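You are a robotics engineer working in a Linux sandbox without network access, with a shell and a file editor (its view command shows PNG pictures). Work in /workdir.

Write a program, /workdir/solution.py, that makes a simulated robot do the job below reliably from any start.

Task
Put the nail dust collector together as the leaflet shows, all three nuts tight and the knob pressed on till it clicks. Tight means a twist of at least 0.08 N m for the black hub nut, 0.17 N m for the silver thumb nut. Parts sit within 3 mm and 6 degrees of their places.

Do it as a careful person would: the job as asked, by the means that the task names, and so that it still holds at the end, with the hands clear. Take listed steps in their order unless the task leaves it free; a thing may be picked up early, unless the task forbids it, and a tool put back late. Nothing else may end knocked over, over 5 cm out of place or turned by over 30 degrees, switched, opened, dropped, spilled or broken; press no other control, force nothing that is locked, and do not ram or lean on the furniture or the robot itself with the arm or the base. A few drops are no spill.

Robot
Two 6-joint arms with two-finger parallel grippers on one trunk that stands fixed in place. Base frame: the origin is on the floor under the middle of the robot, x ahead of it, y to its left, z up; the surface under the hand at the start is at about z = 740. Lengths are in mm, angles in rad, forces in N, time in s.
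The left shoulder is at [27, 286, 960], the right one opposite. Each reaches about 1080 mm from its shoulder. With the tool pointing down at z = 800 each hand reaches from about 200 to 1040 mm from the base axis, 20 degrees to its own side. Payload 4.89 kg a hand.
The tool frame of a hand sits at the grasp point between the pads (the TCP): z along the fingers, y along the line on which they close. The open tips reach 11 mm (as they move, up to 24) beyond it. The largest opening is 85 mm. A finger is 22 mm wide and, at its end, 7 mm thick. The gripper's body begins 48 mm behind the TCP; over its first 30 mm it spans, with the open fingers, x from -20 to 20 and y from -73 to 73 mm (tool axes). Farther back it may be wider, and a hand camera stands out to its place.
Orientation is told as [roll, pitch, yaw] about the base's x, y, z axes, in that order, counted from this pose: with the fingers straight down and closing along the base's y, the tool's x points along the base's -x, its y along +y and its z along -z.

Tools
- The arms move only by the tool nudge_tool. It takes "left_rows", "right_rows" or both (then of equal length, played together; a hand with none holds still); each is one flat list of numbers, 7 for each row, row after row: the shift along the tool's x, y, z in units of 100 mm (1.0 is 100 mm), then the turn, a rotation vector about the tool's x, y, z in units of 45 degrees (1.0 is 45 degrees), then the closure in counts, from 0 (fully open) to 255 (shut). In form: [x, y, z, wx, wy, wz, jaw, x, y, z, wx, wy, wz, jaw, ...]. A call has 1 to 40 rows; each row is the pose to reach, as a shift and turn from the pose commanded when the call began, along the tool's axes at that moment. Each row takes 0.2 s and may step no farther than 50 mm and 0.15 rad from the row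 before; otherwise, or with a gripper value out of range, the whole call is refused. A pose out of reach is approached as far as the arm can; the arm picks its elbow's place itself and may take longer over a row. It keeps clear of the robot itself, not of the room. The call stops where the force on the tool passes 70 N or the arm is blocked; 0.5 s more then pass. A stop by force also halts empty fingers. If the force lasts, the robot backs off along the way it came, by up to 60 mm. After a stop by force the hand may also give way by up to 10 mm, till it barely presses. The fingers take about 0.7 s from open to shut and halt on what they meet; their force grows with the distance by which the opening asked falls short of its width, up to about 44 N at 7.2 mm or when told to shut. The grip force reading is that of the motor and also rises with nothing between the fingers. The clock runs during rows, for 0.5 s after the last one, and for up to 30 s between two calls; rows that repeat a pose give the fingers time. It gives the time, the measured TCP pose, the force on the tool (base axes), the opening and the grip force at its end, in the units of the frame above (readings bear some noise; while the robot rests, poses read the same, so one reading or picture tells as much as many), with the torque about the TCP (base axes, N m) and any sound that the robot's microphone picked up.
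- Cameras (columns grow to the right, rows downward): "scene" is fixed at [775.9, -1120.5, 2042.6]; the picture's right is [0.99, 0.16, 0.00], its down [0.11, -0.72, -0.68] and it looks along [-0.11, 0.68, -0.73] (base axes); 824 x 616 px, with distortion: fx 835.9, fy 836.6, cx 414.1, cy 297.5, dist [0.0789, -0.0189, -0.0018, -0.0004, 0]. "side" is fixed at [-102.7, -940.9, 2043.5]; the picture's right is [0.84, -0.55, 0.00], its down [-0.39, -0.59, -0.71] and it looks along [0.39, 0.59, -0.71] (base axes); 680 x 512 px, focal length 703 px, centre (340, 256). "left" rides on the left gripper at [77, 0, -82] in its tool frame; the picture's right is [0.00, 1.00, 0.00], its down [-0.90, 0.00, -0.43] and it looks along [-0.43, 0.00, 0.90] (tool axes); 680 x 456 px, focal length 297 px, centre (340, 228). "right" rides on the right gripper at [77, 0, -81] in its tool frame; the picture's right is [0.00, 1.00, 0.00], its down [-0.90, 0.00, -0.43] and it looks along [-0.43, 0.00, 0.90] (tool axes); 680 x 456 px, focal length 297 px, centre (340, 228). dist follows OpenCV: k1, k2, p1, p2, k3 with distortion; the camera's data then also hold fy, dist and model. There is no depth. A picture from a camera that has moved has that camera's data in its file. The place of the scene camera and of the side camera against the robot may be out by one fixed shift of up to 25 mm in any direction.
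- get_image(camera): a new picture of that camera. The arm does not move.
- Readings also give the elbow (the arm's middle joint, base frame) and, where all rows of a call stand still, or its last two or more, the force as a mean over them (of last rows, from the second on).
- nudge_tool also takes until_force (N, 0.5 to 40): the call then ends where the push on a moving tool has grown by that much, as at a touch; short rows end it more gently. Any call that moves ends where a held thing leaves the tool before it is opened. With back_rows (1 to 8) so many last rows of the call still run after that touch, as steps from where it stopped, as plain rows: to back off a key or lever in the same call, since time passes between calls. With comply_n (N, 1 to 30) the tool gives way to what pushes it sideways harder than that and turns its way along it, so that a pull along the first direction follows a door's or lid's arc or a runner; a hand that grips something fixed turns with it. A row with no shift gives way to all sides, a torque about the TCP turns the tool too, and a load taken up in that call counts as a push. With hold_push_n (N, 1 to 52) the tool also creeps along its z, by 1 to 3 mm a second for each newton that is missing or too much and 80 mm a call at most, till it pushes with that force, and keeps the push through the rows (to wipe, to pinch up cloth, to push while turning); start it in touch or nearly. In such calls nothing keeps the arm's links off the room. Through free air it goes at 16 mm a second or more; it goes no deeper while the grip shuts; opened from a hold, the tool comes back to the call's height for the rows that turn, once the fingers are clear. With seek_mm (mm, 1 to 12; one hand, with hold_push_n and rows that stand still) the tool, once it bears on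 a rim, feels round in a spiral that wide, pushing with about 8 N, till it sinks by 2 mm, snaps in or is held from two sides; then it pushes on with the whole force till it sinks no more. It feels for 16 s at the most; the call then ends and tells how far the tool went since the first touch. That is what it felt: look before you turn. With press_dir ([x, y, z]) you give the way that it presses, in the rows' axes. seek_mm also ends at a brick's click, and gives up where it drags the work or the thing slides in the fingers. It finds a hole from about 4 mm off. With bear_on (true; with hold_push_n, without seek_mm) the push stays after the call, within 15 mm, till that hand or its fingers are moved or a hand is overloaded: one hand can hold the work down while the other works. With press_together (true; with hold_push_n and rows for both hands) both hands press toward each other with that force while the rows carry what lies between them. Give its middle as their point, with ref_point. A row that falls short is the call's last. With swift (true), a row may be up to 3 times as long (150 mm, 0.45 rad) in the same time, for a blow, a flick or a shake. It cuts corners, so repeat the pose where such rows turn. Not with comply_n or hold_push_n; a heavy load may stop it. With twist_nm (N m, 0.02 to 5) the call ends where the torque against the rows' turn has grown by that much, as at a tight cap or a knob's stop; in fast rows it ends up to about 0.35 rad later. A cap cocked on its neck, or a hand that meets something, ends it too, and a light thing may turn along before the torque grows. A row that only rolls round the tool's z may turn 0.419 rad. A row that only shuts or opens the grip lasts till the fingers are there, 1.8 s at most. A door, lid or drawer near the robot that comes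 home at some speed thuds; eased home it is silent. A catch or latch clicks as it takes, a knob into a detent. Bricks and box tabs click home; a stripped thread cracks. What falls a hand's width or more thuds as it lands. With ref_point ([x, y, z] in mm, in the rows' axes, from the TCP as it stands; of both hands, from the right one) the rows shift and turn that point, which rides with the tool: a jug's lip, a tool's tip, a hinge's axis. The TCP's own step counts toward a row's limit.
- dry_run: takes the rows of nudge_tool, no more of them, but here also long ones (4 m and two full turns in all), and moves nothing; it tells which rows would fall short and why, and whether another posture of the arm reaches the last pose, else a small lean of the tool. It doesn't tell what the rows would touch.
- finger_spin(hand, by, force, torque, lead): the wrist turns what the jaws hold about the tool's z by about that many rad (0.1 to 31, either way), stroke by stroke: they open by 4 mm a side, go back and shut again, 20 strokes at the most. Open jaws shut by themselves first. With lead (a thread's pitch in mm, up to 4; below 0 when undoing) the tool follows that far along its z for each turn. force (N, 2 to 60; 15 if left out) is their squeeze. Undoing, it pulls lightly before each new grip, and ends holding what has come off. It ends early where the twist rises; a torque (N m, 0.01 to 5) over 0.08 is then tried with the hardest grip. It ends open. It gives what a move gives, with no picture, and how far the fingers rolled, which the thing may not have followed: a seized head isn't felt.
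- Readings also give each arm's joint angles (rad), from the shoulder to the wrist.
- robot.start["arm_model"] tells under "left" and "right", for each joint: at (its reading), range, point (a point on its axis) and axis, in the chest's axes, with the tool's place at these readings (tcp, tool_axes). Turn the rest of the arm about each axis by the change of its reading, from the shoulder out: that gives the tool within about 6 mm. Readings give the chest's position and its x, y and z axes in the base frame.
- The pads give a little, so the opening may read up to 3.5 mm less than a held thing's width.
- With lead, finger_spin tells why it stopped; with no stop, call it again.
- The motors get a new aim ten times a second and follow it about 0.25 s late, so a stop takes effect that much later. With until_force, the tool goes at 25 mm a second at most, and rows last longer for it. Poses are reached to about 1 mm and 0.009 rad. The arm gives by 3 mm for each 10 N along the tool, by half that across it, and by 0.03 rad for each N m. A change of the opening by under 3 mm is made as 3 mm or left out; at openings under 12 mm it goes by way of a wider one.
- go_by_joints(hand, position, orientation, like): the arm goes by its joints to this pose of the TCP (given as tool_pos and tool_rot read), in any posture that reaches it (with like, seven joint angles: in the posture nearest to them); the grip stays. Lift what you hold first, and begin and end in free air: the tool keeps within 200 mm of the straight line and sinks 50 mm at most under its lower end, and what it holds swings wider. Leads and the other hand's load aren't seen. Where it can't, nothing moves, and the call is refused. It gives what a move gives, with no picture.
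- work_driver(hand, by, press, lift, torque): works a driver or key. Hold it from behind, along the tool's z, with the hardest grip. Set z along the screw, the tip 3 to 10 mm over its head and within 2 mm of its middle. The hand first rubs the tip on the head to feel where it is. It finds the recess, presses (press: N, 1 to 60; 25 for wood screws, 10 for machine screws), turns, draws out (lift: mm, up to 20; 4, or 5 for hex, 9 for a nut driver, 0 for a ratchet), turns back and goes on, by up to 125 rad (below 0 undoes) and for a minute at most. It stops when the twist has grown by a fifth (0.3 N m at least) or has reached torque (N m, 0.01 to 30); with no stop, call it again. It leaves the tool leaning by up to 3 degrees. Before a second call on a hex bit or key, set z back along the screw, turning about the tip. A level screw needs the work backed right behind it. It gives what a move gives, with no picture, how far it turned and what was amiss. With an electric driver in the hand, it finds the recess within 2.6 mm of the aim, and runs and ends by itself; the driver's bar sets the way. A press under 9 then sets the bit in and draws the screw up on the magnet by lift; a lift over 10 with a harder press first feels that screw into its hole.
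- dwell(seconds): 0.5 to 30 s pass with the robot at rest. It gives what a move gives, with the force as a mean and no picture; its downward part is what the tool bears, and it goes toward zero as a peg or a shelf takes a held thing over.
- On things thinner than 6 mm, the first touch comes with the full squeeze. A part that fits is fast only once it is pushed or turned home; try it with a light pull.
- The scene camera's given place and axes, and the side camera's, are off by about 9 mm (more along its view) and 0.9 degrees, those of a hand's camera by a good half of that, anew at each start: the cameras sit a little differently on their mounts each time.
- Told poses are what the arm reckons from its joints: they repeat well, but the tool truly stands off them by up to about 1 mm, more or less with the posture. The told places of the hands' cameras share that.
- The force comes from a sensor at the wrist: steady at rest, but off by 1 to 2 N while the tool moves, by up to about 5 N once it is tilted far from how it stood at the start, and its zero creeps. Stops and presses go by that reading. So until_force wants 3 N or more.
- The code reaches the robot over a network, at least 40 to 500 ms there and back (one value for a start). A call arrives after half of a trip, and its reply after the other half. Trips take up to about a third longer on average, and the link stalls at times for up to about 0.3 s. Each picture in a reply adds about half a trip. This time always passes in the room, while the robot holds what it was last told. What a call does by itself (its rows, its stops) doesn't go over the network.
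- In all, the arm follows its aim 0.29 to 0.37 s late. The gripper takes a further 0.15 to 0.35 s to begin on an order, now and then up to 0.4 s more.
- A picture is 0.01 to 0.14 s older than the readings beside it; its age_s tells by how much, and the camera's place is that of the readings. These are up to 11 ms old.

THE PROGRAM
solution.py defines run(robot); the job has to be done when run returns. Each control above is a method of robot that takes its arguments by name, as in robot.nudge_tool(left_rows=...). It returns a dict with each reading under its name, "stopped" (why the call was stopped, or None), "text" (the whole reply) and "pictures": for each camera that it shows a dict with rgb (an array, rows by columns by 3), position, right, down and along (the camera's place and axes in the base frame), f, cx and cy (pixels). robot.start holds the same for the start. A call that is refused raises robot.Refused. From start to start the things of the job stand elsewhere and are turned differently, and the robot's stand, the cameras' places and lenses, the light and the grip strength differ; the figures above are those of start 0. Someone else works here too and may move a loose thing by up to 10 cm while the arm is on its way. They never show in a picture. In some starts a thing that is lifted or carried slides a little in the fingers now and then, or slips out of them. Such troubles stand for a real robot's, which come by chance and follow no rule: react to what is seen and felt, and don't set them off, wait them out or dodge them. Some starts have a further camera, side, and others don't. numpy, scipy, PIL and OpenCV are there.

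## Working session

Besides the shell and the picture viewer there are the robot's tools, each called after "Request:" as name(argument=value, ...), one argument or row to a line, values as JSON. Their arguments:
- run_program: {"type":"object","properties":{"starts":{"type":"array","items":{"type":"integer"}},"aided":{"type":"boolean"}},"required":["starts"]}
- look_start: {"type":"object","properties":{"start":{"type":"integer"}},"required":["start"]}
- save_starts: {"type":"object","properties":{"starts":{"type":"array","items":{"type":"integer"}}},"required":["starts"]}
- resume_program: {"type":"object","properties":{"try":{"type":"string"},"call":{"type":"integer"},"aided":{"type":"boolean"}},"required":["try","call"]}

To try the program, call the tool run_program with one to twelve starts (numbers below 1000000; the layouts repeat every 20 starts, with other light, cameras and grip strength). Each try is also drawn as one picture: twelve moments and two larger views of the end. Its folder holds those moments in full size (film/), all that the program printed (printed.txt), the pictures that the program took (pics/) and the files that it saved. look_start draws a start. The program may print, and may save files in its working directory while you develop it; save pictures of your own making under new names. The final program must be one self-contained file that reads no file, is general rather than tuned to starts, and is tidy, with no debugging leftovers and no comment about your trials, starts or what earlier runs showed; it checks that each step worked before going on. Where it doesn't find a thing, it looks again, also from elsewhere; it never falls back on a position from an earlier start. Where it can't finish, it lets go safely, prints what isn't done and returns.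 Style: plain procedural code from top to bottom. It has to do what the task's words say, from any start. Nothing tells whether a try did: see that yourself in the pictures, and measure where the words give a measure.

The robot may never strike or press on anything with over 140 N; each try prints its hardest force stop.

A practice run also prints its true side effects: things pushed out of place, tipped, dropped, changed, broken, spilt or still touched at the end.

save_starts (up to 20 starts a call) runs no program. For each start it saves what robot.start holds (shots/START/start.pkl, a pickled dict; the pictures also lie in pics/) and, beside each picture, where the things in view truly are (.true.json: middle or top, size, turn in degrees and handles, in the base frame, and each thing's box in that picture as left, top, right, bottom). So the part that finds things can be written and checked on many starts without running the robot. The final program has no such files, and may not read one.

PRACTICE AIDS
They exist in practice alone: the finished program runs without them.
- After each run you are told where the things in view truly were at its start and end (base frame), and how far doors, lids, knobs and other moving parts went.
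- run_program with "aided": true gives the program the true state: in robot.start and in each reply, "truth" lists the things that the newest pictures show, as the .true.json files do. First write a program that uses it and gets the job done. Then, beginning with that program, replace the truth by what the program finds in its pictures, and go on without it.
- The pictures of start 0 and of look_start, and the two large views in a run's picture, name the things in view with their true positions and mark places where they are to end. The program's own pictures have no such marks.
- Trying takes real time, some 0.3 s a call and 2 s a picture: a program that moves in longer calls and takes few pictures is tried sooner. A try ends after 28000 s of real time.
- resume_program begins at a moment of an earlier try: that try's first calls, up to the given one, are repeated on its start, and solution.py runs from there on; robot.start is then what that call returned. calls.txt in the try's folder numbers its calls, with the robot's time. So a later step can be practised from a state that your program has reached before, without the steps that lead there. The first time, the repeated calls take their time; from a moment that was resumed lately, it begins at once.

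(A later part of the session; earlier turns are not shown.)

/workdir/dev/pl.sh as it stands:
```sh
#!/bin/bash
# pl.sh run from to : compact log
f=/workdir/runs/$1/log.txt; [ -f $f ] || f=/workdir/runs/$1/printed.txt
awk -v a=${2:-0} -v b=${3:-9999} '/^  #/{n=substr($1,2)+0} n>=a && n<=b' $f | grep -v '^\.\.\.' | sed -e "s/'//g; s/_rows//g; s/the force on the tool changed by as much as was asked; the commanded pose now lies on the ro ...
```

```bash
cd /workdir && bash dev/pl.sh 008_start45 31 42 220 | grep -v '^sighting'; echo; bash dev/pl.sh 008_start45 89 140 220 | grep -v '^sighting'
```

```text
 #31 t69.8 r 9r p[521.9 -117.2 868.4] y0 e[0.2 -0.3 0.2] F[0.4,0.0,-0.3] Mz-0.01 g52.4/0.2
 #32 t71.0 r 1r p[521.8 -117.4 860.1] y0 e[0.1 -0.5 -0.1] F[0.0,-0.3,0.1] Mz-0.01 g52.4/0.1
 #33 t75.7 r 18r until_force=6 p[521.8 -116.5 775.1] y0 e[0.1 0.4 0.] F[-0.2,0.1,-0.1] Mz-0.01 g52.4/0.0
 #34 t78.1 r 1r p[521.8 -116.5 775.3] y0 e[0.1 0.4 0.2] F[-0.2,-0.4,0.3] Mz-0.01 g40.1/45.1
 #35 t79.5 r 2r p[521.5 -116.7 787.] y0 e[-0.2 0.2 -0.1] F[-0.1,0.0,-1.3] Mz-0.02 g40.1/45.2
 #36 t81.3 r 4r p[521.5 -116.8 871.] y0 e[-0.2 0.1 -0.1] F[0.0,0.0,-0.8] Mz-0.01 g40.1/45.9
 #37 t84.5 r 11r p[635.7 87.5 873.2] y-11 e[-0.4 0.3 -0.1] F[0.3,-0.5,-1.3] Mz-0.02 g40.1/45.4
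 #38 look right
held [0.18 0. 27.11] same [-0.04 -0.09 26.92] 0.61 now [0.66 -0.31 26.15] [4.7 -46.84 -1.02] [634.91 86.91 847.06] yaw -10.7 tilt 2.8 0.89
SLID [0.66 -0.31 26.15] yaw -0.1 tilt 177.3 1.28
housing [635.62 87.01 740.15] yaw -10.9 tilt 0.0 0.90
 #39 t87.7 r 9r p[637.6 86.9 795.9] y-11 e[0.1 0. 0.6] F[-0.1,0.1,0.2] Mz0.0 g29.3/0.8 stopped in row 9 : the held thing left the tool; the commanded pose is now the measured one
PRINT motor: stopped in row 9 : the held thing left the tool; the commanded pose is now the measured one
 #40 t89.5 r 1r p[637.6 86.8 795.7] y-11 e[0. -0.1 -0.2] F[0.0,-0.1,0.3] Mz0.0 g38.0/0.0
 #41 t91.0 r 2r p[637.2 86.6 815.6] y-11 e[-0.4 -0.3 -0.3] F[0.3,0.2,-0.4] Mz0.0 g38.0/0.1
 #42 t92.4 r 2r p[637.7 86.9 868.3] y-11 e[0.1 0. 0.1] F[0.3,0.0,0.1] Mz-0.03 g38.0/0.1

 #89 t195.1 r 4r p[526.7 -356.2 862.6] y69 e[0.4 0. 0.4] F[0.1,-0.8,-0.6] Mz0.0 g85.1/0.0
 #90 look right
 #91 t200.5 r 19r p[526. -251.7 861.9] y-69 e[-0.3 0. -0.3] F[-0.3,0.2,0.3] Mz0.01 g85.1/0.0
 #92 look right
five views [547.16 -297.48 750.82] yaw -3.0 tilt 88.5 0.68
grip: blocked 0 (min 0) chose 13 in-hand pitch 1.07 [545. -317.78 773.53] yaw 83.9 tilt 153.1 2.91
 #93 t206.8 r 19r p[543.9 -314.3 868.] y76 e[-0.1 0.2 0.1] F[0.0,-2.0,-0.8] Mz0.0 g34.4/0.0
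 #94 t208.2 r 2r p[544.8 -317.4 868.9] y84 e[-0.2 0.4 0.7] F[-0.4,-1.2,-0.4] Mz-0.04 g34.4/0.2
 #95 t209.5 r 1r p[544.9 -317.4 860.2] y84 e[-0.1 0.4 0.] F[0.2,-1.7,-0.7] Mz0.0 g34.4/0.1
 #96 t214.1 r 18r until_force=6 p[545.6 -317.4 773.5] y84 e[0.6 0.4 -0.1] F[0.1,-1.5,0.0] Mz0.02 g34.4/0.0
 #97 t215.9 r 1r p[545.6 -317.4 773.6] y84 e[0.6 0.4 0.] F[0.2,-1.4,-0.1] Mz0.03 g21.3/46.3
 #98 t217.3 r 2r p[545.3 -317.7 785.3] y84 e[0.3 0.1 -0.3] F[-0.3,-1.4,-0.7] Mz-0.04 g21.3/44.9
 #99 t219.2 r 4r p[544.9 -317.5 872.5] y84 e[-0.1 0.3 -0.1] F[0.1,-1.3,-0.9] Mz-0.01 g21.3/45.6
 #100 t222.7 r 16r p[573.7 -330.3 873.] y28 e[-13.8 5.7 0.4] F[0.2,1.4,1.3] Mz0.06 g0.0/36.6 heard: thud stopped in row 11 : the held thing left the tool; the commanded pose is now the measured one
PRINT hub nut: stopped in row 11 : the held thing left the tool; the commanded pose is now the measured one
 #101 t224.3 r 1r p[573.8 -330.3 872.6] y28 e[0.1 0. -0.4] F[-0.1,1.6,1.3] Mz0.09 g10.1/0.0
 #102 t225.5 r 1r p[573.8 -330.3 872.6] y28 e[0.1 0. -0.4] F[0.1,1.4,1.4] Mz0.07 g10.1/0.2
 #103 t226.7 r 1r p[573.8 -330.3 872.6] y28 e[0.1 0. -0.4] F[0.0,1.2,1.3] Mz0.06 g10.1/0.0
 #104 t229.4 r 8r p[529.3 -330.3 900.5] y-0 e[0.1 0. 0.3] F[-0.1,0.3,-0.5] Mz-0.02 g84.7/0.1
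 #105 look right
 #106 t233.0 r 9r p[592. -277.8 855.7] y-57 e[0.3 0.2 -0.5] F[0.3,0.0,0.2] Mz-0.01 g84.7/0.1
 #107 look right
 #108 t237.8 r 16r p[592. -277.9 855.8] y57 e[0.3 0.1 -0.4] F[0.0,0.1,-0.1] Mz-0.01 g84.7/0.1
 #109 look right
three views [592.68 -282.46 743.69] yaw -2.1 tilt 15.8 0.40
 #110 t240.8 r 4r p[571.6 -333.1 862.3] y69 e[-0. 0.4 0.1] F[-0.4,-0.9,-0.2] Mz-0.02 g84.7/0.0
 #111 look right
 #112 t246.3 r 19r p[571.5 -228.3 862.] y-69 e[-0.1 -0.3 -0.2] F[-0.2,0.1,0.0] Mz-0.02 g84.7/0.1
 #113 look right
five views [599.24 -277.83 759.16] yaw 1.5 tilt 88.8 0.56
guess [802.31 352.76 744.08] yaw 0.0 tilt 0.0 0.28
 #114 t251.5 r 13r p[449.2 -519.6 950.1] y-0 e[-0.8 0.4 -0.1] F[0.0,0.1,-0.2] Mz-0.01 g84.7/0.1
 #115 t254.3 l 9r p[757.5 351.7 901.] y-0 e[-0.3 -1. 0.8] F[-0.3,-0.4,-0.3] Mz0.03 g85.1/0.1
 #116 look left
guess [800.19 280.43 743.99] yaw -0.0 tilt 0.0 0.27
 #117 t256.9 l 3r p[755.2 279.7 901.5] y-0 e[-0.5 -0.7 1.3] F[0.5,0.9,-0.4] Mz0.01 g85.1/0.1
 #118 look left
 #119 t260.6 l 9r p[799.9 283.6 857.3] y-57 e[0.4 -0.7 1.1] F[-0.7,0.2,0.1] Mz0.04 g85.1/0.1
 #120 look left
 #121 t265.5 l 16r p[799.9 283.8 857.1] y57 e[0.4 -0.5 0.9] F[-0.4,0.8,0.1] Mz0.02 g85.1/0.0
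 #122 look left
three views [798.32 285.9 760.67] yaw -1.7 tilt 70.9 0.49
 #123 t268.4 l 4r p[787.9 243.5 862.9] y69 e[-0.3 -0.4 0.7] F[-0.5,1.1,-0.5] Mz-0.02 g85.1/0.0
 #124 look left
 #125 t273.9 l 19r p[788.1 327.3 862.8] y-69 e[-0.1 -0. 0.6] F[0.0,0.0,-0.6] Mz0.07 g85.1/0.1
 #126 look left
five views [803.93 285.25 741.7] yaw -2.2 tilt 69.3 0.47
guess [799.72 241.5 744.] yaw 0.0 tilt 0.0 0.26
guess [801.51 314.72 743.97] yaw 0.0 tilt 0.0 0.22
guess [798.86 260.82 744.21] yaw 0.0 tilt 0.0 0.20
guess [805.21 293.19 744.22] yaw -0.0 tilt 0.0 0.16
guess [671.3 213.89 744.38] yaw 0.0 tilt 0.0 0.14
guess [805.68 274.45 744.63] yaw -0.0 tilt 0.0 0.14
 #127 t278.8 l 13r p[449.7 520.5 947.7] y-0 e[-0.3 0.5 -2.5] F[-0.3,0.3,-0.4] Mz0.02 g85.1/0.1
 #128 t283.1 r 12r p[600.1 -150.3 1000.1] y-0 e[0.1 -0.3 -0.1] F[-0.3,0.6,0.1] Mz0.01 g84.7/0.1
 #129 look right
guess [591.08 -280.64 744.85] yaw -0.0 tilt 0.0 0.27
 #130 t287.3 r 5r p[547.4 -279.9 900.] y0 e[0.9 0.7 -0.2] F[0.1,-0.2,-0.4] Mz-0.01 g84.7/0.0
 #131 look right
 #132 t290.9 r 9r p[592.8 -277.7 856.3] y-57 e[0.5 0.4 0.1] F[-0.1,0.0,-0.2] Mz-0.02 g84.7/0.0
 #133 look right
 #134 t295.7 r 16r p[592.9 -277.7 856.4] y57 e[0.6 0.4 0.2] F[-0.1,0.0,-0.3] Mz-0.02 g84.7/0.1
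 #135 look right
three views [590.93 -274.86 745.08] yaw 1.8 tilt 12.8 0.39
 #136 t298.7 r 4r p[570.8 -327.4 862.5] y69 e[-0.3 0.4 0.3] F[0.0,-0.8,-0.5] Mz0.0 g84.7/0.0
 #137 look right
 #138 t304.1 r 19r p[570.9 -224.7 862.1] y-69 e[-0.2 0.1 -0.1] F[-0.2,0.0,-0.2] Mz0.0 g84.7/0.1
 #139 look right
five views [599.31 -277.94 759.43] yaw 0.7 tilt 88.3 0.54
guess [594.07 135.89 761.58] yaw 0.0 tilt 0.0 0.21
guess [799.9 289.44 743.88] yaw -0.0 tilt 0.0 0.18
guess [591.02 113.51 793.58] yaw 0.0 tilt 0.0 0.17
guess [591.86 121.22 777.65] yaw 0.0 tilt 0.0 0.16
guess [671.46 213.69 744.18] yaw 0.0 tilt 0.0 0.15
guess [661.91 177.33 777.84] yaw -0.0 tilt 0.0 0.13
guess [588.45 98.05 810.38] yaw 0.0 tilt 0.0 0.13
guess [731.59 135.6 825.41] yaw -0.0 tilt 0.0 0.12
guess [586.17 84.5 824.84] yaw 0.0 tilt 0.0 0.12
guess [735.93 141.1 810.42] yaw -0.0 tilt 0.0 0.12
guess [786.74 211.64 744.07] yaw -0.0 tilt 0.0 0.11
guess [654.18 161.94 792.86] yaw 0.0 tilt 0.0 0.09
guess [647.17 144.24 809.74] yaw 0.0 tilt 0.0 0.09
guess [675.76 159.84 792.92] yaw 0.0 tilt 0.0 0.08
guess [643.67 137.64 825.37] yaw -0.0 tilt 0.0 0.07
guess [582.46 75.68 761.31] yaw -0.0 tilt 0.0 0.07
guess [683.16 175.77 778.25] yaw -0.0 tilt 0.0 0.06
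guess [581.29 66.24 778.11] yaw 0.0 tilt 0.0 0.06
guess [724.45 158.61 793.27] yaw -0.0 tilt 0.0 0.05
guess [715.19 122.61 824.83] yaw -0.0 tilt 0.0 0.05
guess [726.6 138.83 810.03] yaw -0.0 tilt 0.0 0.05
 #140 t309.5 r 15r p[639.8 -290. 1000.2] y-0 e[-0.2 -0. 0.] F[0.2,0.0,0.0] Mz-0.01 g84.7/0.1
```

```bash
cd /workdir && bash dev/pl.sh 008_start47 176 233 200 | grep -v '^sighting' | grep -v ' look '
```

```text
 #176 t419.0 l 9r p[566.2 430.2 856.3] y-56 e[-2.7 -2.5 0.4] F[-0.6,0.3,0.6] Mz0.01 g85.2/0.0
 #178 t424.1 l 16r p[566.5 430.7 856.1] y58 e[-2.4 -2. 0.2] F[-1.0,-0.1,0.6] Mz0.01 g85.2/0.1
three views [568.83 432.84 748.56] yaw 164.8 tilt 0.0 0.94
level [568.79 432.89 748.52] yaw 164.8 tilt 0.0 0.90
grip: blocked 5 (min 2) chose 3 in-hand pitch 0.00 [568.79 432.89 779.52] yaw 74.8 tilt 180.0 6.30
 #180 t427.7 l 4r p[567. 431.9 867.6] y76 e[-1.8 -1. -0.3] F[-0.1,0.4,0.3] Mz-0.02 g23.2/0.0
 #181 t429.0 l 1r p[567.8 431.9 860.] y76 e[-1. -1. 0.1] F[-0.4,-0.4,0.9] Mz0.0 g23.2/0.0
 #182 t433.6 l 17r until_force=6 p[568. 432. 779.7] y76 e[-0.8 -0.9 0.1] F[-1.0,0.2,1.0] Mz0.02 g23.2/0.0
 #183 t435.6 l 1r p[567.8 432. 779.7] y76 e[-1. -0.9 0.1] F[-0.8,0.3,1.3] Mz0.03 g12.0/40.2
 #184 t437.1 l 2r p[567.8 432.1 791.1] y76 e[-1. -0.8 -0.5] F[-0.4,0.0,-1.1] Mz-0.02 g12.0/41.0
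 #185 t439.1 l 4r p[567.8 432.1 875.3] y76 e[-1. -0.8 -0.3] F[-0.7,0.0,-1.5] Mz-0.02 g12.0/41.2
 #186 t443.0 l 14r p[766.8 176.3 876.4] y5 e[3.8 3. -1.3] F[-0.4,0.8,-1.0] Mz-0.01 g12.0/40.6
held [-1.1 0. 31.79] same [-0.95 -0.12 31.49] 0.54 now [-0.49 0.18 30.43] [0.29 -1.44 10.2] [767.54 176.14 846.75] yaw 94.2 tilt 0.2 0.91
SLID [-0.49 0.18 30.43] yaw -89.4 tilt 180.0 1.51
housing [763.78 173.47 739.74] yaw -86.1 tilt 0.0 0.50
PRINT grille: the housing is not where it was
 #188 t445.2 l 1r p[766.8 176.5 876.9] y5 e[2.7 2.3 -0.4] F[-0.4,0.7,-1.4] Mz0.0 g12.0/40.5
 #189 t449.1 l 14r p[566.6 431.4 875.8] y76 e[-2.2 -1.5 0.2] F[0.2,-0.2,-1.1] Mz0.0 g12.0/40.9
 #190 t450.5 l 1r p[568. 431.5 874.4] y76 e[-0.8 -1.4 0.8] F[-0.2,-0.2,-0.6] Mz0.02 g12.0/41.4
 #191 t455.7 l 21r until_force=4 p[567.2 431.7 783.1] y76 e[-1.6 -1.2 13.5] F[-0.2,0.4,-0.5] Mz-0.01 g12.0/40.6 stopped in row 21 : TOUCH
 #192 t457.4 l 1r p[567.3 431.8 783.3] y76 e[-1.5 -1.1 0.2] F[-0.3,0.4,0.9] Mz0.0 g23.2/0.1
 #193 t459.0 l 2r p[567. 431.6 803.] y76 e[-1.8 -1.3 -0.1] F[-0.4,0.0,0.3] Mz0.0 g23.2/0.1
 #194 t460.8 l 3r p[566.8 431.4 868.2] y76 e[-2. -1.5 0.3] F[-0.8,0.1,-0.1] Mz0.0 g23.2/0.1
 #195 t464.8 l 14r p[601.1 329.2 1000.1] y1 e[1.1 -0.8 0.2] F[0.1,0.1,0.0] Mz0.01 g84.8/0.1
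 #197 t469.0 l 5r p[520.4 430. 899.8] y1 e[-2.1 -2.1 -0.1] F[0.0,0.4,0.9] Mz0.0 g84.8/0.0
 #199 t473.5 l 9r p[566.9 431.9 856.1] y-56 e[-0.8 -0.2 0.2] F[-0.3,-0.1,0.7] Mz0.01 g84.8/0.0
 #201 t478.5 l 16r p[566.8 432. 856.2] y58 e[-0.9 -0.1 0.3] F[-0.3,0.1,1.0] Mz0.02 g84.8/0.0
three views [567.65 432.24 748.43] yaw 165.4 tilt 0.1 0.95
level [567.64 432.42 748.43] yaw 165.3 tilt 0.0 0.94
grip: blocked 3 (min 1) chose 3 in-hand pitch 0.00 [567.64 432.42 779.52] yaw 75.3 tilt 180.0 4.32
 #203 t482.1 l 4r p[566.5 431.8 867.9] y77 e[-1.1 -0.6 -0.] F[-0.7,0.0,0.5] Mz-0.01 g24.0/0.1
 #204 t483.4 l 1r p[567.6 431.9 859.8] y77 e[-0. -0.5 -0.1] F[-0.2,0.1,0.5] Mz0.0 g24.0/0.1
 #205 t488.0 l 17r until_force=6 p[567.6 432.3 779.4] y77 e[-0. -0.1 -0.2] F[-0.7,0.6,0.6] Mz0.01 g24.0/0.1
 #206 t489.8 l 1r p[567.5 432.2 779.3] y77 e[-0.1 -0.2 -0.3] F[-0.7,0.4,0.7] Mz-0.01 g12.0/40.6
 #207 t491.3 l 2r p[567. 432. 791.4] y77 e[-0.6 -0.4 -0.2] F[0.1,-0.1,-1.6] Mz0.0 g12.0/41.1
 #208 t493.3 l 4r p[567. 432. 875.5] y77 e[-0.6 -0.4 -0.1] F[-0.8,0.3,0.5] Mz-0.01 g0.0/32.5 stopped in row 4 : the held thing left the tool; the commanded pose is now the measured one
PRINT grille: stopped in row 4 : the held thing left the tool; the commanded pose is now the measured one
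 #209 t495.0 l 1r p[567. 432. 875.6] y77 e[0. 0. 0.1] F[-0.9,0.5,0.2] Mz-0.01 g10.0/0.1
 #210 t496.3 l 1r p[567. 432. 875.6] y77 e[0. 0. 0.1] F[-0.8,0.5,0.3] Mz0.0 g10.0/0.1
 #211 t497.7 l 1r p[567. 432. 875.6] y77 e[0. 0. 0.1] F[-0.8,0.4,0.3] Mz0.0 g10.0/0.0
 #212 t501.2 l 12r p[523. 432. 899.8] y0 e[0.5 0. -0.1] F[0.0,0.9,0.6] Mz-0.01 g85.2/0.1
 #214 t505.6 l 9r p[567.3 432.3 855.5] y-57 e[-0. 0.4 -0.4] F[-0.7,0.0,0.4] Mz0.01 g85.2/0.0
 #216 t510.7 l 16r p[567.5 431.8 855.6] y57 e[0.2 -0.1 -0.3] F[-0.9,0.3,0.9] Mz0.01 g85.2/0.1
three views [567.23 431.94 748.61] yaw 166.8 tilt 0.2 0.94
level [567.15 432.08 748.56] yaw 166.7 tilt 0.0 0.93
grip: blocked 6 (min 4) chose 3 in-hand pitch 0.00 [567.15 432.08 779.52] yaw 76.7 tilt 180.0 7.34
 #218 t514.2 l 4r p[567.3 431.9 868.2] y77 e[0.2 -0.2 0.3] F[-0.1,0.4,0.3] Mz-0.02 g23.6/0.0
 #219 t515.6 l 1r p[567.4 432. 859.8] y77 e[0.3 -0.1 -0.1] F[-0.1,0.0,1.0] Mz0.01 g23.6/0.1
 #220 t520.1 l 17r until_force=6 p[567.3 432. 779.7] y77 e[0.2 -0.1 0.1] F[-0.3,0.2,1.2] Mz0.01 g23.6/0.0
 #221 t522.1 l 1r p[567.1 431.9 779.7] y77 e[-0. -0.2 0.1] F[-0.6,0.5,0.7] Mz0.05 g12.0/40.7
 #222 t523.7 l 2r p[567.1 431.7 791.1] y77 e[-0. -0.4 -0.5] F[0.0,-0.1,-1.3] Mz0.0 g12.0/40.9
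 #223 t525.6 l 4r p[566.7 431.6 875.4] y77 e[-0.4 -0.5 -0.2] F[-0.5,0.5,-1.6] Mz0.01 g12.0/40.5
 #224 t529.8 l 15r p[763.2 171.5 877.8] y4 e[-0.2 -0.3 0.1] F[-0.5,0.4,-1.2] Mz-0.01 g12.0/40.7
held [-0.12 0. 31.79] same [-0.18 -0.13 31.37] 0.53 now [0.29 0.07 30.42] [-1.64 1.56 8.47] [763.35 171.77 847.13] yaw 93.1 tilt 0.3 0.91
SLID [0.29 0.07 30.42] yaw -89.5 tilt 179.9 1.42
housing [768.54 173.9 739.74] yaw -86.3 tilt 0.0 0.52
PRINT grille: the housing is not where it was
 #226 t531.9 l 1r p[763.2 171.7 877.7] y4 e[-0.1 -0. -0.] F[-0.3,0.7,-1.3] Mz-0.01 g12.0/40.6
 #227 t536.0 l 15r p[567. 432.2 875.6] y76 e[-0.1 0.1 0.] F[-0.5,0.5,-0.9] Mz-0.01 g12.0/40.5
 #228 t537.4 l 1r p[566.9 432.4 873.6] y76 e[-0.2 0.3 0.] F[-0.1,0.3,-1.2] Mz0.01 g12.0/41.2
 #229 t539.7 l 21r until_force=4 p[567.1 432.4 838.9] y76 e[-0. 0.3 69.3] F[-0.3,-0.1,0.8] Mz0.01 g0.0/33.1 stopped in row 8 : the held thing left the tool; the commanded pose is now the measured one
PRINT Stopped: stopped in row 8 : the held thing left the tool; the commanded pose is now the measured one. Not done: grille,thumb nut,thumb nut,knob,pad
 #230 t541.7 l 1r p[567.2 432.5 838.6] y76 e[0.1 0.1 -0.3] F[-0.3,0.0,0.8] Mz0.01 g10.0/0.1
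 #231 t543.2 l 2r p[567.7 432.5 859.3] y76 e[0.6 0.1 0.4] F[0.0,0.5,0.1] Mz-0.01 g10.0/0.1
 #232 t544.6 l 1r p[567.3 432.4 868.6] y76 e[0.2 0. 0.7] F[-0.2,0.7,0.4] Mz-0.02 g10.0/0.0
 #233 t548.4 l 13r p[450.2 519.8 949.8] y0 e[0.2 -0.2 -0.1] F[-0.1,0.4,0.2] Mz0.0 g10.0/0.0
PRINT real 1869 cpu 19
```

```bash
cd /workdir && bash dev/pl.sh 008_start40 440 600 170 | grep -v '^sighting' | grep -v ' look ' | grep -v '^guess' | awk 'NR<=135'
```

```text
 #440 t876.8 r 16r p[619. -270.6 857.5] y58 e[0.8 0.7 0.9] F[0.4,0.5,0.5] Mz0.0 g85.2/0.0
three views [615.48 -273. 748.23] yaw -0.3 tilt 3.7 0.73
level [616.31 -273.38 747.67] yaw -0.3 tilt 0.0 0.68
grip: blocked 0 (min 0) chose 0 in-hand pitch 0.00 [616.31 -273.38 776.89] yaw -0.3 tilt 180.0 0.01
 #442 t880.4 r 9r p[616.6 -273.4 868.8] y0 e[0.3 0. 0.2] F[0.1,0.7,0.1] Mz-0.01 g37.2/0.0
 #443 t881.5 r 1r p[616.6 -272.9 861.] y1 e[0.3 0.5 0.4] F[-0.1,0.5,0.5] Mz0.02 g37.2/0.1
 #444 t885.8 r 17r until_force=6 p[616.7 -273.3 777.6] y0 e[0.4 0.1 0.7] F[-0.7,0.9,0.6] Mz0.01 g37.2/0.0
 #445 t887.3 r 1r p[616.6 -273.3 777.7] y0 e[0.3 0.1 0.8] F[-0.1,1.4,0.5] Mz0.01 g24.9/47.3
 #446 t888.5 r 2r p[616.7 -273.3 789.] y0 e[0.4 0.1 0.1] F[0.0,0.9,-0.3] Mz-0.02 g24.9/46.9
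 #447 t890.2 r 4r p[616.6 -273.1 873.2] y1 e[0.3 0.3 0.3] F[-0.1,0.9,-0.5] Mz0.0 g24.9/46.4
 #448 t893.3 r 11r p[679. -33.4 877.] y1 e[-3. 1.5 1.3] F[0.2,0.9,-0.1] Mz0.01 g24.9/47.1
held [0.47 0. 29.08] same [0.11 0.02 28.89] 0.84 now [-2.09 0.05 31.53] [2.25 -0.33 0.] [681.31 -33.37 845.54] yaw 0.5 tilt 0.0 0.99
SLID [-2.09 0.05 31.53] yaw 0.0 tilt 179.9 3.55
housing [672.37 44.78 741.51] yaw -84.0 tilt 0.0 0.75
housing alone [672.27 45.3 740.7] yaw -84.1 tilt 0.0 0.91
 #450 t895.2 r 3r p[676.2 -32.5 864.2] y1 e[-2. 0.6 1.] F[-0.3,0.5,-0.1] Mz0.01 g24.9/46.6
 #451 t896.9 r 4r until_force=5 p[675.7 -32.5 857.6] y1 e[-2.5 0.6 6.4] F[0.5,0.3,1.8] Mz0.01 g24.9/46.7 stopped in row 4 : TOUCH
try 0.0 0.0 left 2.4 of 5.0 F [0.8 -0.2 1.9] [77.73 -2.41 85.45] yaw 84.6 tilt 0.0 0.00
 #452 t898.6 r 1r p[675.7 -32.5 857.6] y1 e[-2.5 0.6 0.] F[0.4,0.7,0.8] Mz0.01 g33.6/0.0
 #453 t900.1 r 3r p[678. -32.2 851.8] y1 e[-2.3 0.8 -0.1] F[0.2,1.1,0.7] Mz0.01 g33.6/0.0
 #454 t903.6 r 9r p[678.1 -32.1 851.8] y127 e[-2.2 0.9 -0.1] F[0.3,1.1,-0.2] Mz0.01 g21.6/0.0
PRINT thumb nut: the thumb nut is not on its thread
 #455 t905.1 r 1r p[678.1 -32.1 851.8] y127 e[-2.2 0.9 -0.1] F[-0.1,1.1,-0.2] Mz0.01 g30.9/0.0
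 #456 t906.4 r 2r p[677.6 -32.5 868.] y127 e[-2.7 0.5 -0.6] F[-0.2,1.3,0.0] Mz-0.02 g30.9/0.0
 #457 t907.5 r 1r p[677.6 -32.5 867.9] y127 e[-2.7 0.5 -0.7] F[-0.2,1.3,0.1] Mz-0.02 g30.9/0.0
 #458 t912.2 r 19r p[633.4 -33.3 900.3] y1 e[-2.4 -0.3 -0.3] F[0.7,0.6,0.3] Mz-0.01 g85.2/0.0
 #460 t915.9 r 9r p[703.4 -23.8 856.6] y-56 e[-1.3 1.2 -0.] F[0.5,0.4,0.7] Mz0.0 g85.2/0.0
 #462 t920.3 r 16r p[703.3 -23.9 856.7] y58 e[-1.4 1.1 0.1] F[0.1,0.9,0.7] Mz-0.01 g85.2/0.1
three views [696.4 -30.97 778.4] yaw 26.6 tilt 68.2 0.42
 #464 t922.8 r 4r p[687.6 -51.1 863.] y70 e[-0.7 0.3 0.4] F[0.0,0.8,-0.2] Mz0.0 g85.2/0.0
 #466 t927.8 r 19r p[686.8 1.6 862.5] y-68 e[-1.5 0.1 -0.1] F[0.0,0.6,-0.3] Mz-0.02 g85.2/0.1
five views [700.34 -20.35 782.71] yaw 10.3 tilt 88.5 0.33
 #468 t932.4 r 12r p[609.6 -352.5 899.6] y1 e[3.7 -1.7 -1.] F[0.5,0.9,-0.1] Mz-0.01 g85.2/0.0
 #470 t935.6 r 9r p[655.2 -353. 855.5] y-56 e[3.6 0.2 -1.1] F[0.2,1.4,-0.1] Mz0.02 g85.2/0.0
 #472 t940.0 r 16r p[653.9 -353.1 856.] y58 e[2.3 0.1 -0.6] F[0.4,0.3,-0.2] Mz-0.01 g85.2/0.0
three views [652.24 -353.06 739.5] yaw 0.3 tilt 2.3 0.74
level [652.77 -353.11 739.42] yaw 0.3 tilt 0.0 0.73
grip: blocked 0 (min 0) chose 0 in-hand pitch 0.00 [652.77 -353.11 768.89] yaw 0.3 tilt 180.0 0.01
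 #474 t943.6 r 9r p[654.2 -353.1 868.2] y1 e[1.5 0.1 -0.4] F[-0.2,1.1,-0.3] Mz-0.01 g36.3/0.0
 #475 t944.7 r 1r p[654.5 -353.2 860.6] y1 e[1.8 -0. -0.] F[-0.5,-0.1,0.2] Mz0.02 g36.3/0.1
 #476 t949.4 r 19r until_force=6 p[654.2 -353. 768.9] y1 e[1.5 0.2 -0.] F[-0.3,0.9,0.6] Mz0.01 g36.3/0.0
 #477 t950.9 r 1r p[654.1 -353. 768.9] y1 e[1.4 0.2 -0.] F[-0.1,1.0,0.7] Mz0.02 g24.3/46.9
 #478 t952.2 r 2r p[654. -353. 780.8] y1 e[1.3 0.2 -0.1] F[-0.4,0.6,-0.3] Mz-0.03 g24.3/46.3
 #479 t953.9 r 4r p[654. -353.8 872.7] y1 e[1.3 -0.6 -0.2] F[-0.1,1.2,0.2] Mz-0.01 g24.3/46.7
 #480 t957.5 r 14r p[678.9 -32.4 875.9] y1 e[-2.8 0.6 1.] F[0.5,0.0,-0.1] Mz0.01 g24.3/46.9
held [1.45 0. 28.27] same [1.17 0.01 28.12] 0.79 now [-1. -0.14 30.82] [7.05 -4.84 -0.] [679.64 -32.62 845.] yaw 0.7 tilt 0.5 1.00
SLID [-1. -0.14 30.82] yaw 0.0 tilt 179.5 3.51
housing [672.09 44.93 741.37] yaw -84.0 tilt 0.0 0.73
housing alone [671.96 45.36 740.49] yaw -84.2 tilt 0.0 0.96
 #482 t959.4 r 3r p[677.9 -33.7 867.8] y1 e[-1.2 -0.6 5.4] F[2.3,-0.7,9.1] Mz0.01 g24.3/46.9
 #483 t960.8 r 4r until_force=5 p[677.8 -33.3 866.3] y1 e[-1.3 -0.2 15.9] F[1.1,0.0,2.0] Mz0.0 g24.3/46.7 stopped in row 3 : TOUCH
try 0.0 0.0 left 11.9 of 5.0 F [-1.2 0.7 -7.1] [78.55 -1.01 94.87] yaw 84.8 tilt 0.7 0.00
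 #484 t962.1 r 2r p[678.1 -32.8 866.1] y1 e[-1.9 0.3 3.7] F[1.5,-0.7,7.9] Mz0.01 g24.3/47.1
 #485 t963.4 r 4r until_force=5 p[678.3 -32.8 865.9] y1 e[-1.7 0.3 15.5] F[0.3,0.7,0.9] Mz0.0 g24.0/46.4 stopped in row 3 : TOUCH
try 0.9 0.0 left 11.5 of 5.0 F [-1.2 1.4 -7.] [78.36 -0.67 94.46] yaw 84.8 tilt 0.1 0.00
 #486 t964.7 r 2r p[678.4 -31.4 866.1] y1 e[-1.1 0.9 3.7] F[1.5,-1.2,7.8] Mz0.01 g24.0/46.1
 #487 t966.0 r 4r until_force=5 p[678.3 -31.1 865.9] y1 e[-1.2 1.2 15.5] F[0.8,1.0,1.1] Mz-0.01 g24.0/46.3 stopped in row 3 : TOUCH
try 0.5 0.8 left 11.5 of 5.0 F [-0.7 2.2 -6.7] [76.67 -0.5 94.46] yaw 84.9 tilt 0.1 0.00
 #488 t967.3 r 2r p[677.1 -31.7 865.6] y1 e[-1.5 0.6 3.2] F[1.5,-0.3,7.1] Mz0.0 g24.0/46.5
 #489 t968.6 r 4r until_force=5 p[677.2 -31.4 865.5] y1 e[-1.4 0.9 15.1] F[0.9,-0.4,1.4] Mz-0.01 g24.0/46.5 stopped in row 3 : TOUCH
try -0.4 0.8 left 11.1 of 5.0 F [-0.6 -0.1 -5.7] [76.86 -1.62 94.06] yaw 84.8 tilt 0.1 0.00
 #490 t969.9 r 2r p[676.7 -31.5 865.4] y1 e[-1.5 1.6 3.] F[1.4,0.1,5.5] Mz0.0 g24.0/47.1
 #491 t971.2 r 4r until_force=5 p[676.4 -31.4 865.7] y1 e[-1.8 1.7 15.3] F[0.8,0.6,1.4] Mz0.0 g24.0/47.1 stopped in row 3 : TOUCH
try -0.9 0.0 left 11.3 of 5.0 F [-0.6 0.5 -4.1] [76.73 -2.26 94.26] yaw 84.8 tilt 0.4 0.00
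 #492 t972.5 r 2r p[676.9 -32.2 865.2] y1 e[-1.7 1.6 2.8] F[1.9,0.4,4.7] Mz-0.02 g24.0/46.7
 #493 t973.8 r 4r until_force=5 p[677.9 -32.6 864.8] y1 e[-0.7 1.2 14.4] F[0.8,0.5,1.5] Mz-0.01 g24.0/46.7 stopped in row 3 : TOUCH
try -0.5 -0.8 left 10.4 of 5.0 F [-1.1 0.1 -3.2] [78.08 -0.89 93.36] yaw 84.8 tilt 0.4 0.00
 #494 t975.0 r 2r p[678.4 -32.6 864.5] y1 e[-1.1 1.2 2.1] F[1.4,0.1,4.5] Mz-0.01 g24.0/46.5
 #495 t976.5 r 4r until_force=5 p[677.5 -32.6 859.4] y1 e[-2. 1.2 9.] F[0.7,0.4,-0.4] Mz0.01 g24.0/46.7 stopped in row 4 : TOUCH
try 0.5 -0.8 left 5.0 of 5.0 F [-0.7 0.3 -4.9] [77.92 -1.5 87.96] yaw 84.8 tilt 0.3 0.00
 #496 t977.8 r 2r p[679. -31.3 862.7] y1 e[-1.9 1.8 0.3] F[-0.4,0.7,-0.1] Mz0.0 g24.0/46.6
 #497 t979.4 r 4r until_force=5 p[678.8 -31.3 857.1] y1 e[-2.1 1.8 6.7] F[0.3,1.4,0.9] Mz0.0 g24.0/47.0 stopped in row 4 : TOUCH
try 1.8 0.0 left 2.7 of 5.0 F [0.7 0.7 1.] [76.77 -0.01 85.66] yaw 84.8 tilt 0.3 0.00
 #498 t980.7 r 2r p[678. -29.9 862.6] y1 e[-2.5 2.1 0.2] F[0.8,0.4,-0.8] Mz0.0 g24.0/46.6
 #499 t982.3 r 4r until_force=5 p[677.8 -30.2 857.] y1 e[-2.7 1.8 6.6] F[1.0,1.3,1.3] Mz0.02 g24.0/46.9 stopped in row 4 : TOUCH
try 1.5 1.1 left 2.6 of 5.0 F [0.2 0.9 2.1] [75.57 -0.89 85.56] yaw 84.8 tilt 0.3 0.00
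 #500 t983.5 r 2r p[676.8 -29.8 862.2] y1 e[-2.8 1.5 -0.2] F[-0.1,0.4,-0.8] Mz-0.01 g24.0/47.0
 #501 t985.1 r 4r until_force=5 p[677. -29.7 857.2] y1 e[-2.6 1.6 6.8] F[0.7,1.3,1.0] Mz0.0 g24.0/46.9 stopped in row 4 : TOUCH
try 0.6 1.7 left 2.8 of 5.0 F [0.8 0.9 1.8] [74.99 -1.64 85.76] yaw 84.8 tilt 0.3 0.00
 #502 t986.4 r 2r p[675.8 -29.4 862.3] y1 e[-2.7 1.9 -0.1] F[-0.3,1.2,-0.6] Mz0.0 g24.0/46.7
 #503 t988.1 r 4r until_force=5 p[675.8 -29.5 857.] y1 e[-2.7 1.8 6.6] F[0.6,0.8,0.7] Mz0.02 g24.0/46.9 stopped in row 4 : TOUCH
try -0.6 1.7 left 2.6 of 5.0 F [0.9 -0.4 1.3] [74.67 -2.81 85.56] yaw 84.8 tilt 0.3 0.00
 #504 t989.4 r 2r p[675.3 -30.4 862.] y1 e[-2.3 1.6 -0.4] F[-0.3,0.7,-0.6] Mz-0.01 g24.0/47.0
 #505 t991.0 r 4r until_force=5 p[674.9 -30.2 856.9] y1 e[-2.7 1.8 6.5] F[0.0,0.7,0.3] Mz0.02 g24.0/47.6 stopped in row 4 : TOUCH
try -1.5 1.1 left 2.5 of 5.0 F [0.3 0. 0.9] [75.28 -3.78 85.46] yaw 84.8 tilt 0.3 0.00
 #506 t992.5 r 1r p[674.8 -30.2 856.9] y1 e[-2.8 1.8 0.] F[-0.2,0.7,-0.5] Mz0.01 g33.3/0.0
 #507 t993.8 r 2r p[677. -31.5 851.9] y1 e[-2.9 1.5 -0.] F[0.1,0.7,0.1] Mz0.01 g33.3/0.4
 #508 t997.2 r 9r p[676.8 -31.3 851.6] y127 e[-3.1 1.7 -0.3] F[0.0,1.1,0.8] Mz0.01 g21.3/0.1
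PRINT thumb nut: the thumb nut is not on its thread
 #509 t998.5 r 1r p[676.8 -31.3 851.6] y127 e[-3.1 1.7 -0.3] F[0.0,0.9,0.4] Mz0.01 g30.0/0.1
 #510 t999.8 r 2r p[676.8 -31.6 868.6] y127 e[-3.1 1.4 -0.] F[0.2,0.5,0.0] Mz-0.01 g30.0/0.0
 #511 t1000.9 r 1r p[676.8 -31.6 868.6] y127 e[-3.1 1.4 -0.] F[0.1,0.3,-0.1] Mz-0.01 g30.0/0.0
 #512 t1005.6 r 19r p[632.3 -32. 900.2] y1 e[-3.1 1. -0.4] F[0.0,0.7,-0.5] Mz0.0 g85.2/0.0
 #514 t1009.3 r 9r p[680.7 -66. 856.6] y58 e[-1.9 1. -0.] F[0.3,1.2,-0.2] Mz0.0 g85.2/0.0
 #516 t1013.8 r 16r p[681.1 -66.3 856.5] y-56 e[-1.5 0.7 -0.1] F[0.3,1.1,0.1] Mz0.0 g85.2/0.1
three views [684.36 -71.13 741.1] yaw 2.1 tilt 14.9 0.70
 #518 t1016.3 r 4r p[661.2 -13.6 863.] y-68 e[-1.8 0.9 0.4] F[0.4,0.6,-0.6] Mz-0.02 g85.2/0.2
 #520 t1021.3 r 19r p[663.5 -124.2 862.2] y70 e[0.5 0.1 -0.4] F[-0.5,0.3,-0.7] Mz-0.01 g85.2/0.0
five views [685.1 -70.07 741.13] yaw -2.3 tilt 10.9 0.61
grip: blocked 6 (min 6) chose 18 in-hand pitch 0.34 [685.38 -71.09 769.02] yaw -75.1 tilt 171.2 7.63
 #522 t1027.1 r 19r p[684.8 -70.6 868.5] y-74 e[-0.5 0.5 -0.1] F[-0.2,0.4,0.4] Mz0.02 g36.9/0.0
 #523 t1028.2 r 1r p[684.9 -70.8 868.6] y-74 e[-0.4 0.3 -0.] F[-0.1,0.6,0.5] Mz0.02 g36.9/0.1
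 #524 t1029.3 r 1r p[685. -70.7 860.4] y-74 e[-0.3 0.4 -0.2] F[0.0,0.5,-0.3] Mz0.01 g36.9/0.1
 #525 t1034.2 r 19r until_force=6 p[685.5 -70.6 772.2] y-74 e[0.2 0.5 3.2] F[0.1,0.6,1.2] Mz0.02 g36.9/0.2 stopped in row 19 : TOUCH
PRINT thumb nut: the fingers met something on their way to the thumb nut
 #526 t1035.7 r 1r p[685.5 -70.7 772.3] y-74 e[0.2 0.4 0.1] F[0.1,0.9,1.0] Mz0.02 g45.9/0.0
 #527 t1037.0 r 2r p[685. -70.8 792.2] y-74 e[-0.3 0.3 0.] F[-0.4,0.4,-0.8] Mz0.0 g45.9/0.0
 #528 t1038.5 r 3r p[685.1 -70.7 868.6] y-74 e[-0.2 0.4 -0.] F[0.0,0.5,0.2] Mz-0.01 g45.9/0.0
 #529 t1041.8 r 12r p[640.3 -70.8 900.6] y1 e[-0.2 -0.7 -0.] F[0.9,0.2,0.5] Mz0.01 g84.9/0.2
 #531 t1045.5 r 9r p[684. -67.8 856.7] y58 e[0.2 0.4 0.1] F[0.2,0.6,-0.6] Mz0.01 g84.9/0.0
 #533 t1049.9 r 16r p[684. -67.8 856.5] y-56 e[0.2 0.4 -0.1] F[0.0,0.8,0.4] Mz0.01 g84.9/0.0
three views [685.04 -69.47 740.65] yaw -0.8 tilt 6.0 0.73
level [685.06 -68.06 741.18] yaw -0.8 tilt 0.0 0.61
grip: blocked 8 (min 8) chose 12 in-hand pitch 0.00 [685.06 -68.06 768.89] yaw 89.2 tilt 180.0 9.56
 #535 t1055.5 r 19r p[684.7 -67.9 868.9] y90 e[-0.3 0.2 0.3] F[-0.3,0.9,-0.1] Mz-0.01 g37.2/0.1
 #536 t1056.6 r 1r p[684.8 -68. 868.9] y90 e[-0.2 0.1 0.3] F[-0.4,1.2,-0.3] Mz-0.01 g37.2/0.1
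 #537 t1057.7 r 1r p[684.9 -67.8 860.4] y90 e[-0.1 0.3 -0.2] F[-0.4,0.9,0.4] Mz0.01 g37.2/0.1
 #538 t1062.3 r 19r until_force=6 p[684.9 -67.5 769.3] y90 e[-0.1 0.6 0.4] F[0.2,0.5,0.2] Mz0.01 g37.2/0.0
 #539 t1064.0 r 1r p[684.9 -67.5 769.4] y90 e[-0.1 0.6 0.5] F[0.4,0.3,0.1] Mz0.02 g24.9/46.6
 #540 t1065.3 r 2r p[684.8 -67.7 781.2] y90 e[-0.2 0.4 0.3] F[0.1,0.5,-0.2] Mz0.0 g24.9/46.2
 #541 t1067.0 r 4r p[684.6 -68. 873.6] y90 e[-0.4 0.1 0.7] F[-0.1,0.4,-0.1] Mz-0.01 g24.9/46.8
 #542 t1070.5 r 13r p[679.7 -32.7 875.2] y1 e[-0.9 0.3 -0.2] F[0.0,-0.2,-0.5] Mz0.0 g24.9/47.1
held [0.69 0. 28.78] same [0.93 0.04 28.97] 0.22 now [2.45 0.05 27.96] [-10.24 235.06 1.23] [677.31 -32.62 847.52] yaw -89.1 tilt 13.3 0.95
SLID [2.45 0.05 27.96] yaw 90.0 tilt 166.5 0.64
housing [671.76 46. 741.77] yaw -84.5 tilt 0.0 0.73
housing alone [671.93 45.46 742.63] yaw -84.2 tilt 0.0 0.88
 #544 t1072.6 r 4r p[674.9 -32.3 859.8] y1 e[-0.8 0.4 0.4] F[0.7,0.1,-0.1] Mz0.01 g24.9/46.4
 #545 t1074.2 r 4r until_force=5 p[676.7 -32.6 853.9] y1 e[1. 0.1 6.5] F[2.0,0.0,0.1] Mz0.03 g24.9/46.4 stopped in row 4 : TOUCH
try 0.0 0.0 left 2.5 of 5.0 F [1.3 -0.1 0.2] [78.57 1.17 85.54] yaw -4.9 tilt 0.3 0.00
 #546 t1075.5 r 2r p[676.3 -32.6 859.6] y1 e[-0.3 0.1 0.2] F[0.5,0.6,-0.3] Mz-0.02 g24.9/46.6
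 #547 t1077.4 r 4r until_force=5 p[676.7 -32.7 850.3] y1 e[0.1 -0. 2.9] F[0.5,0.9,-0.2] Mz-0.02 g24.9/46.5 stopped in row 4 : TOUCH
try 0.9 0.0 left -1.1 of 5.0 F [0. 0.3 0.1] [78.7 1.21 81.94] yaw -4.8 tilt 0.4 0.00
 #548 t1078.9 r 1r p[676.7 -32.7 850.3] y1 e[0.1 -0. 0.] F[-0.1,0.3,0.0] Mz0.02 g33.6/0.0
 #549 t1080.2 r 2r p[679.8 -32.8 852.1] y1 e[0. 0.1 0.2] F[-0.4,1.4,-0.1] Mz0.0 g33.6/0.0
 #550 t1083.6 r 9r p[679.9 -32.8 852.2] y127 e[0.1 0.1 0.3] F[0.2,0.6,-0.5] Mz0.03 g24.9/17.6
```

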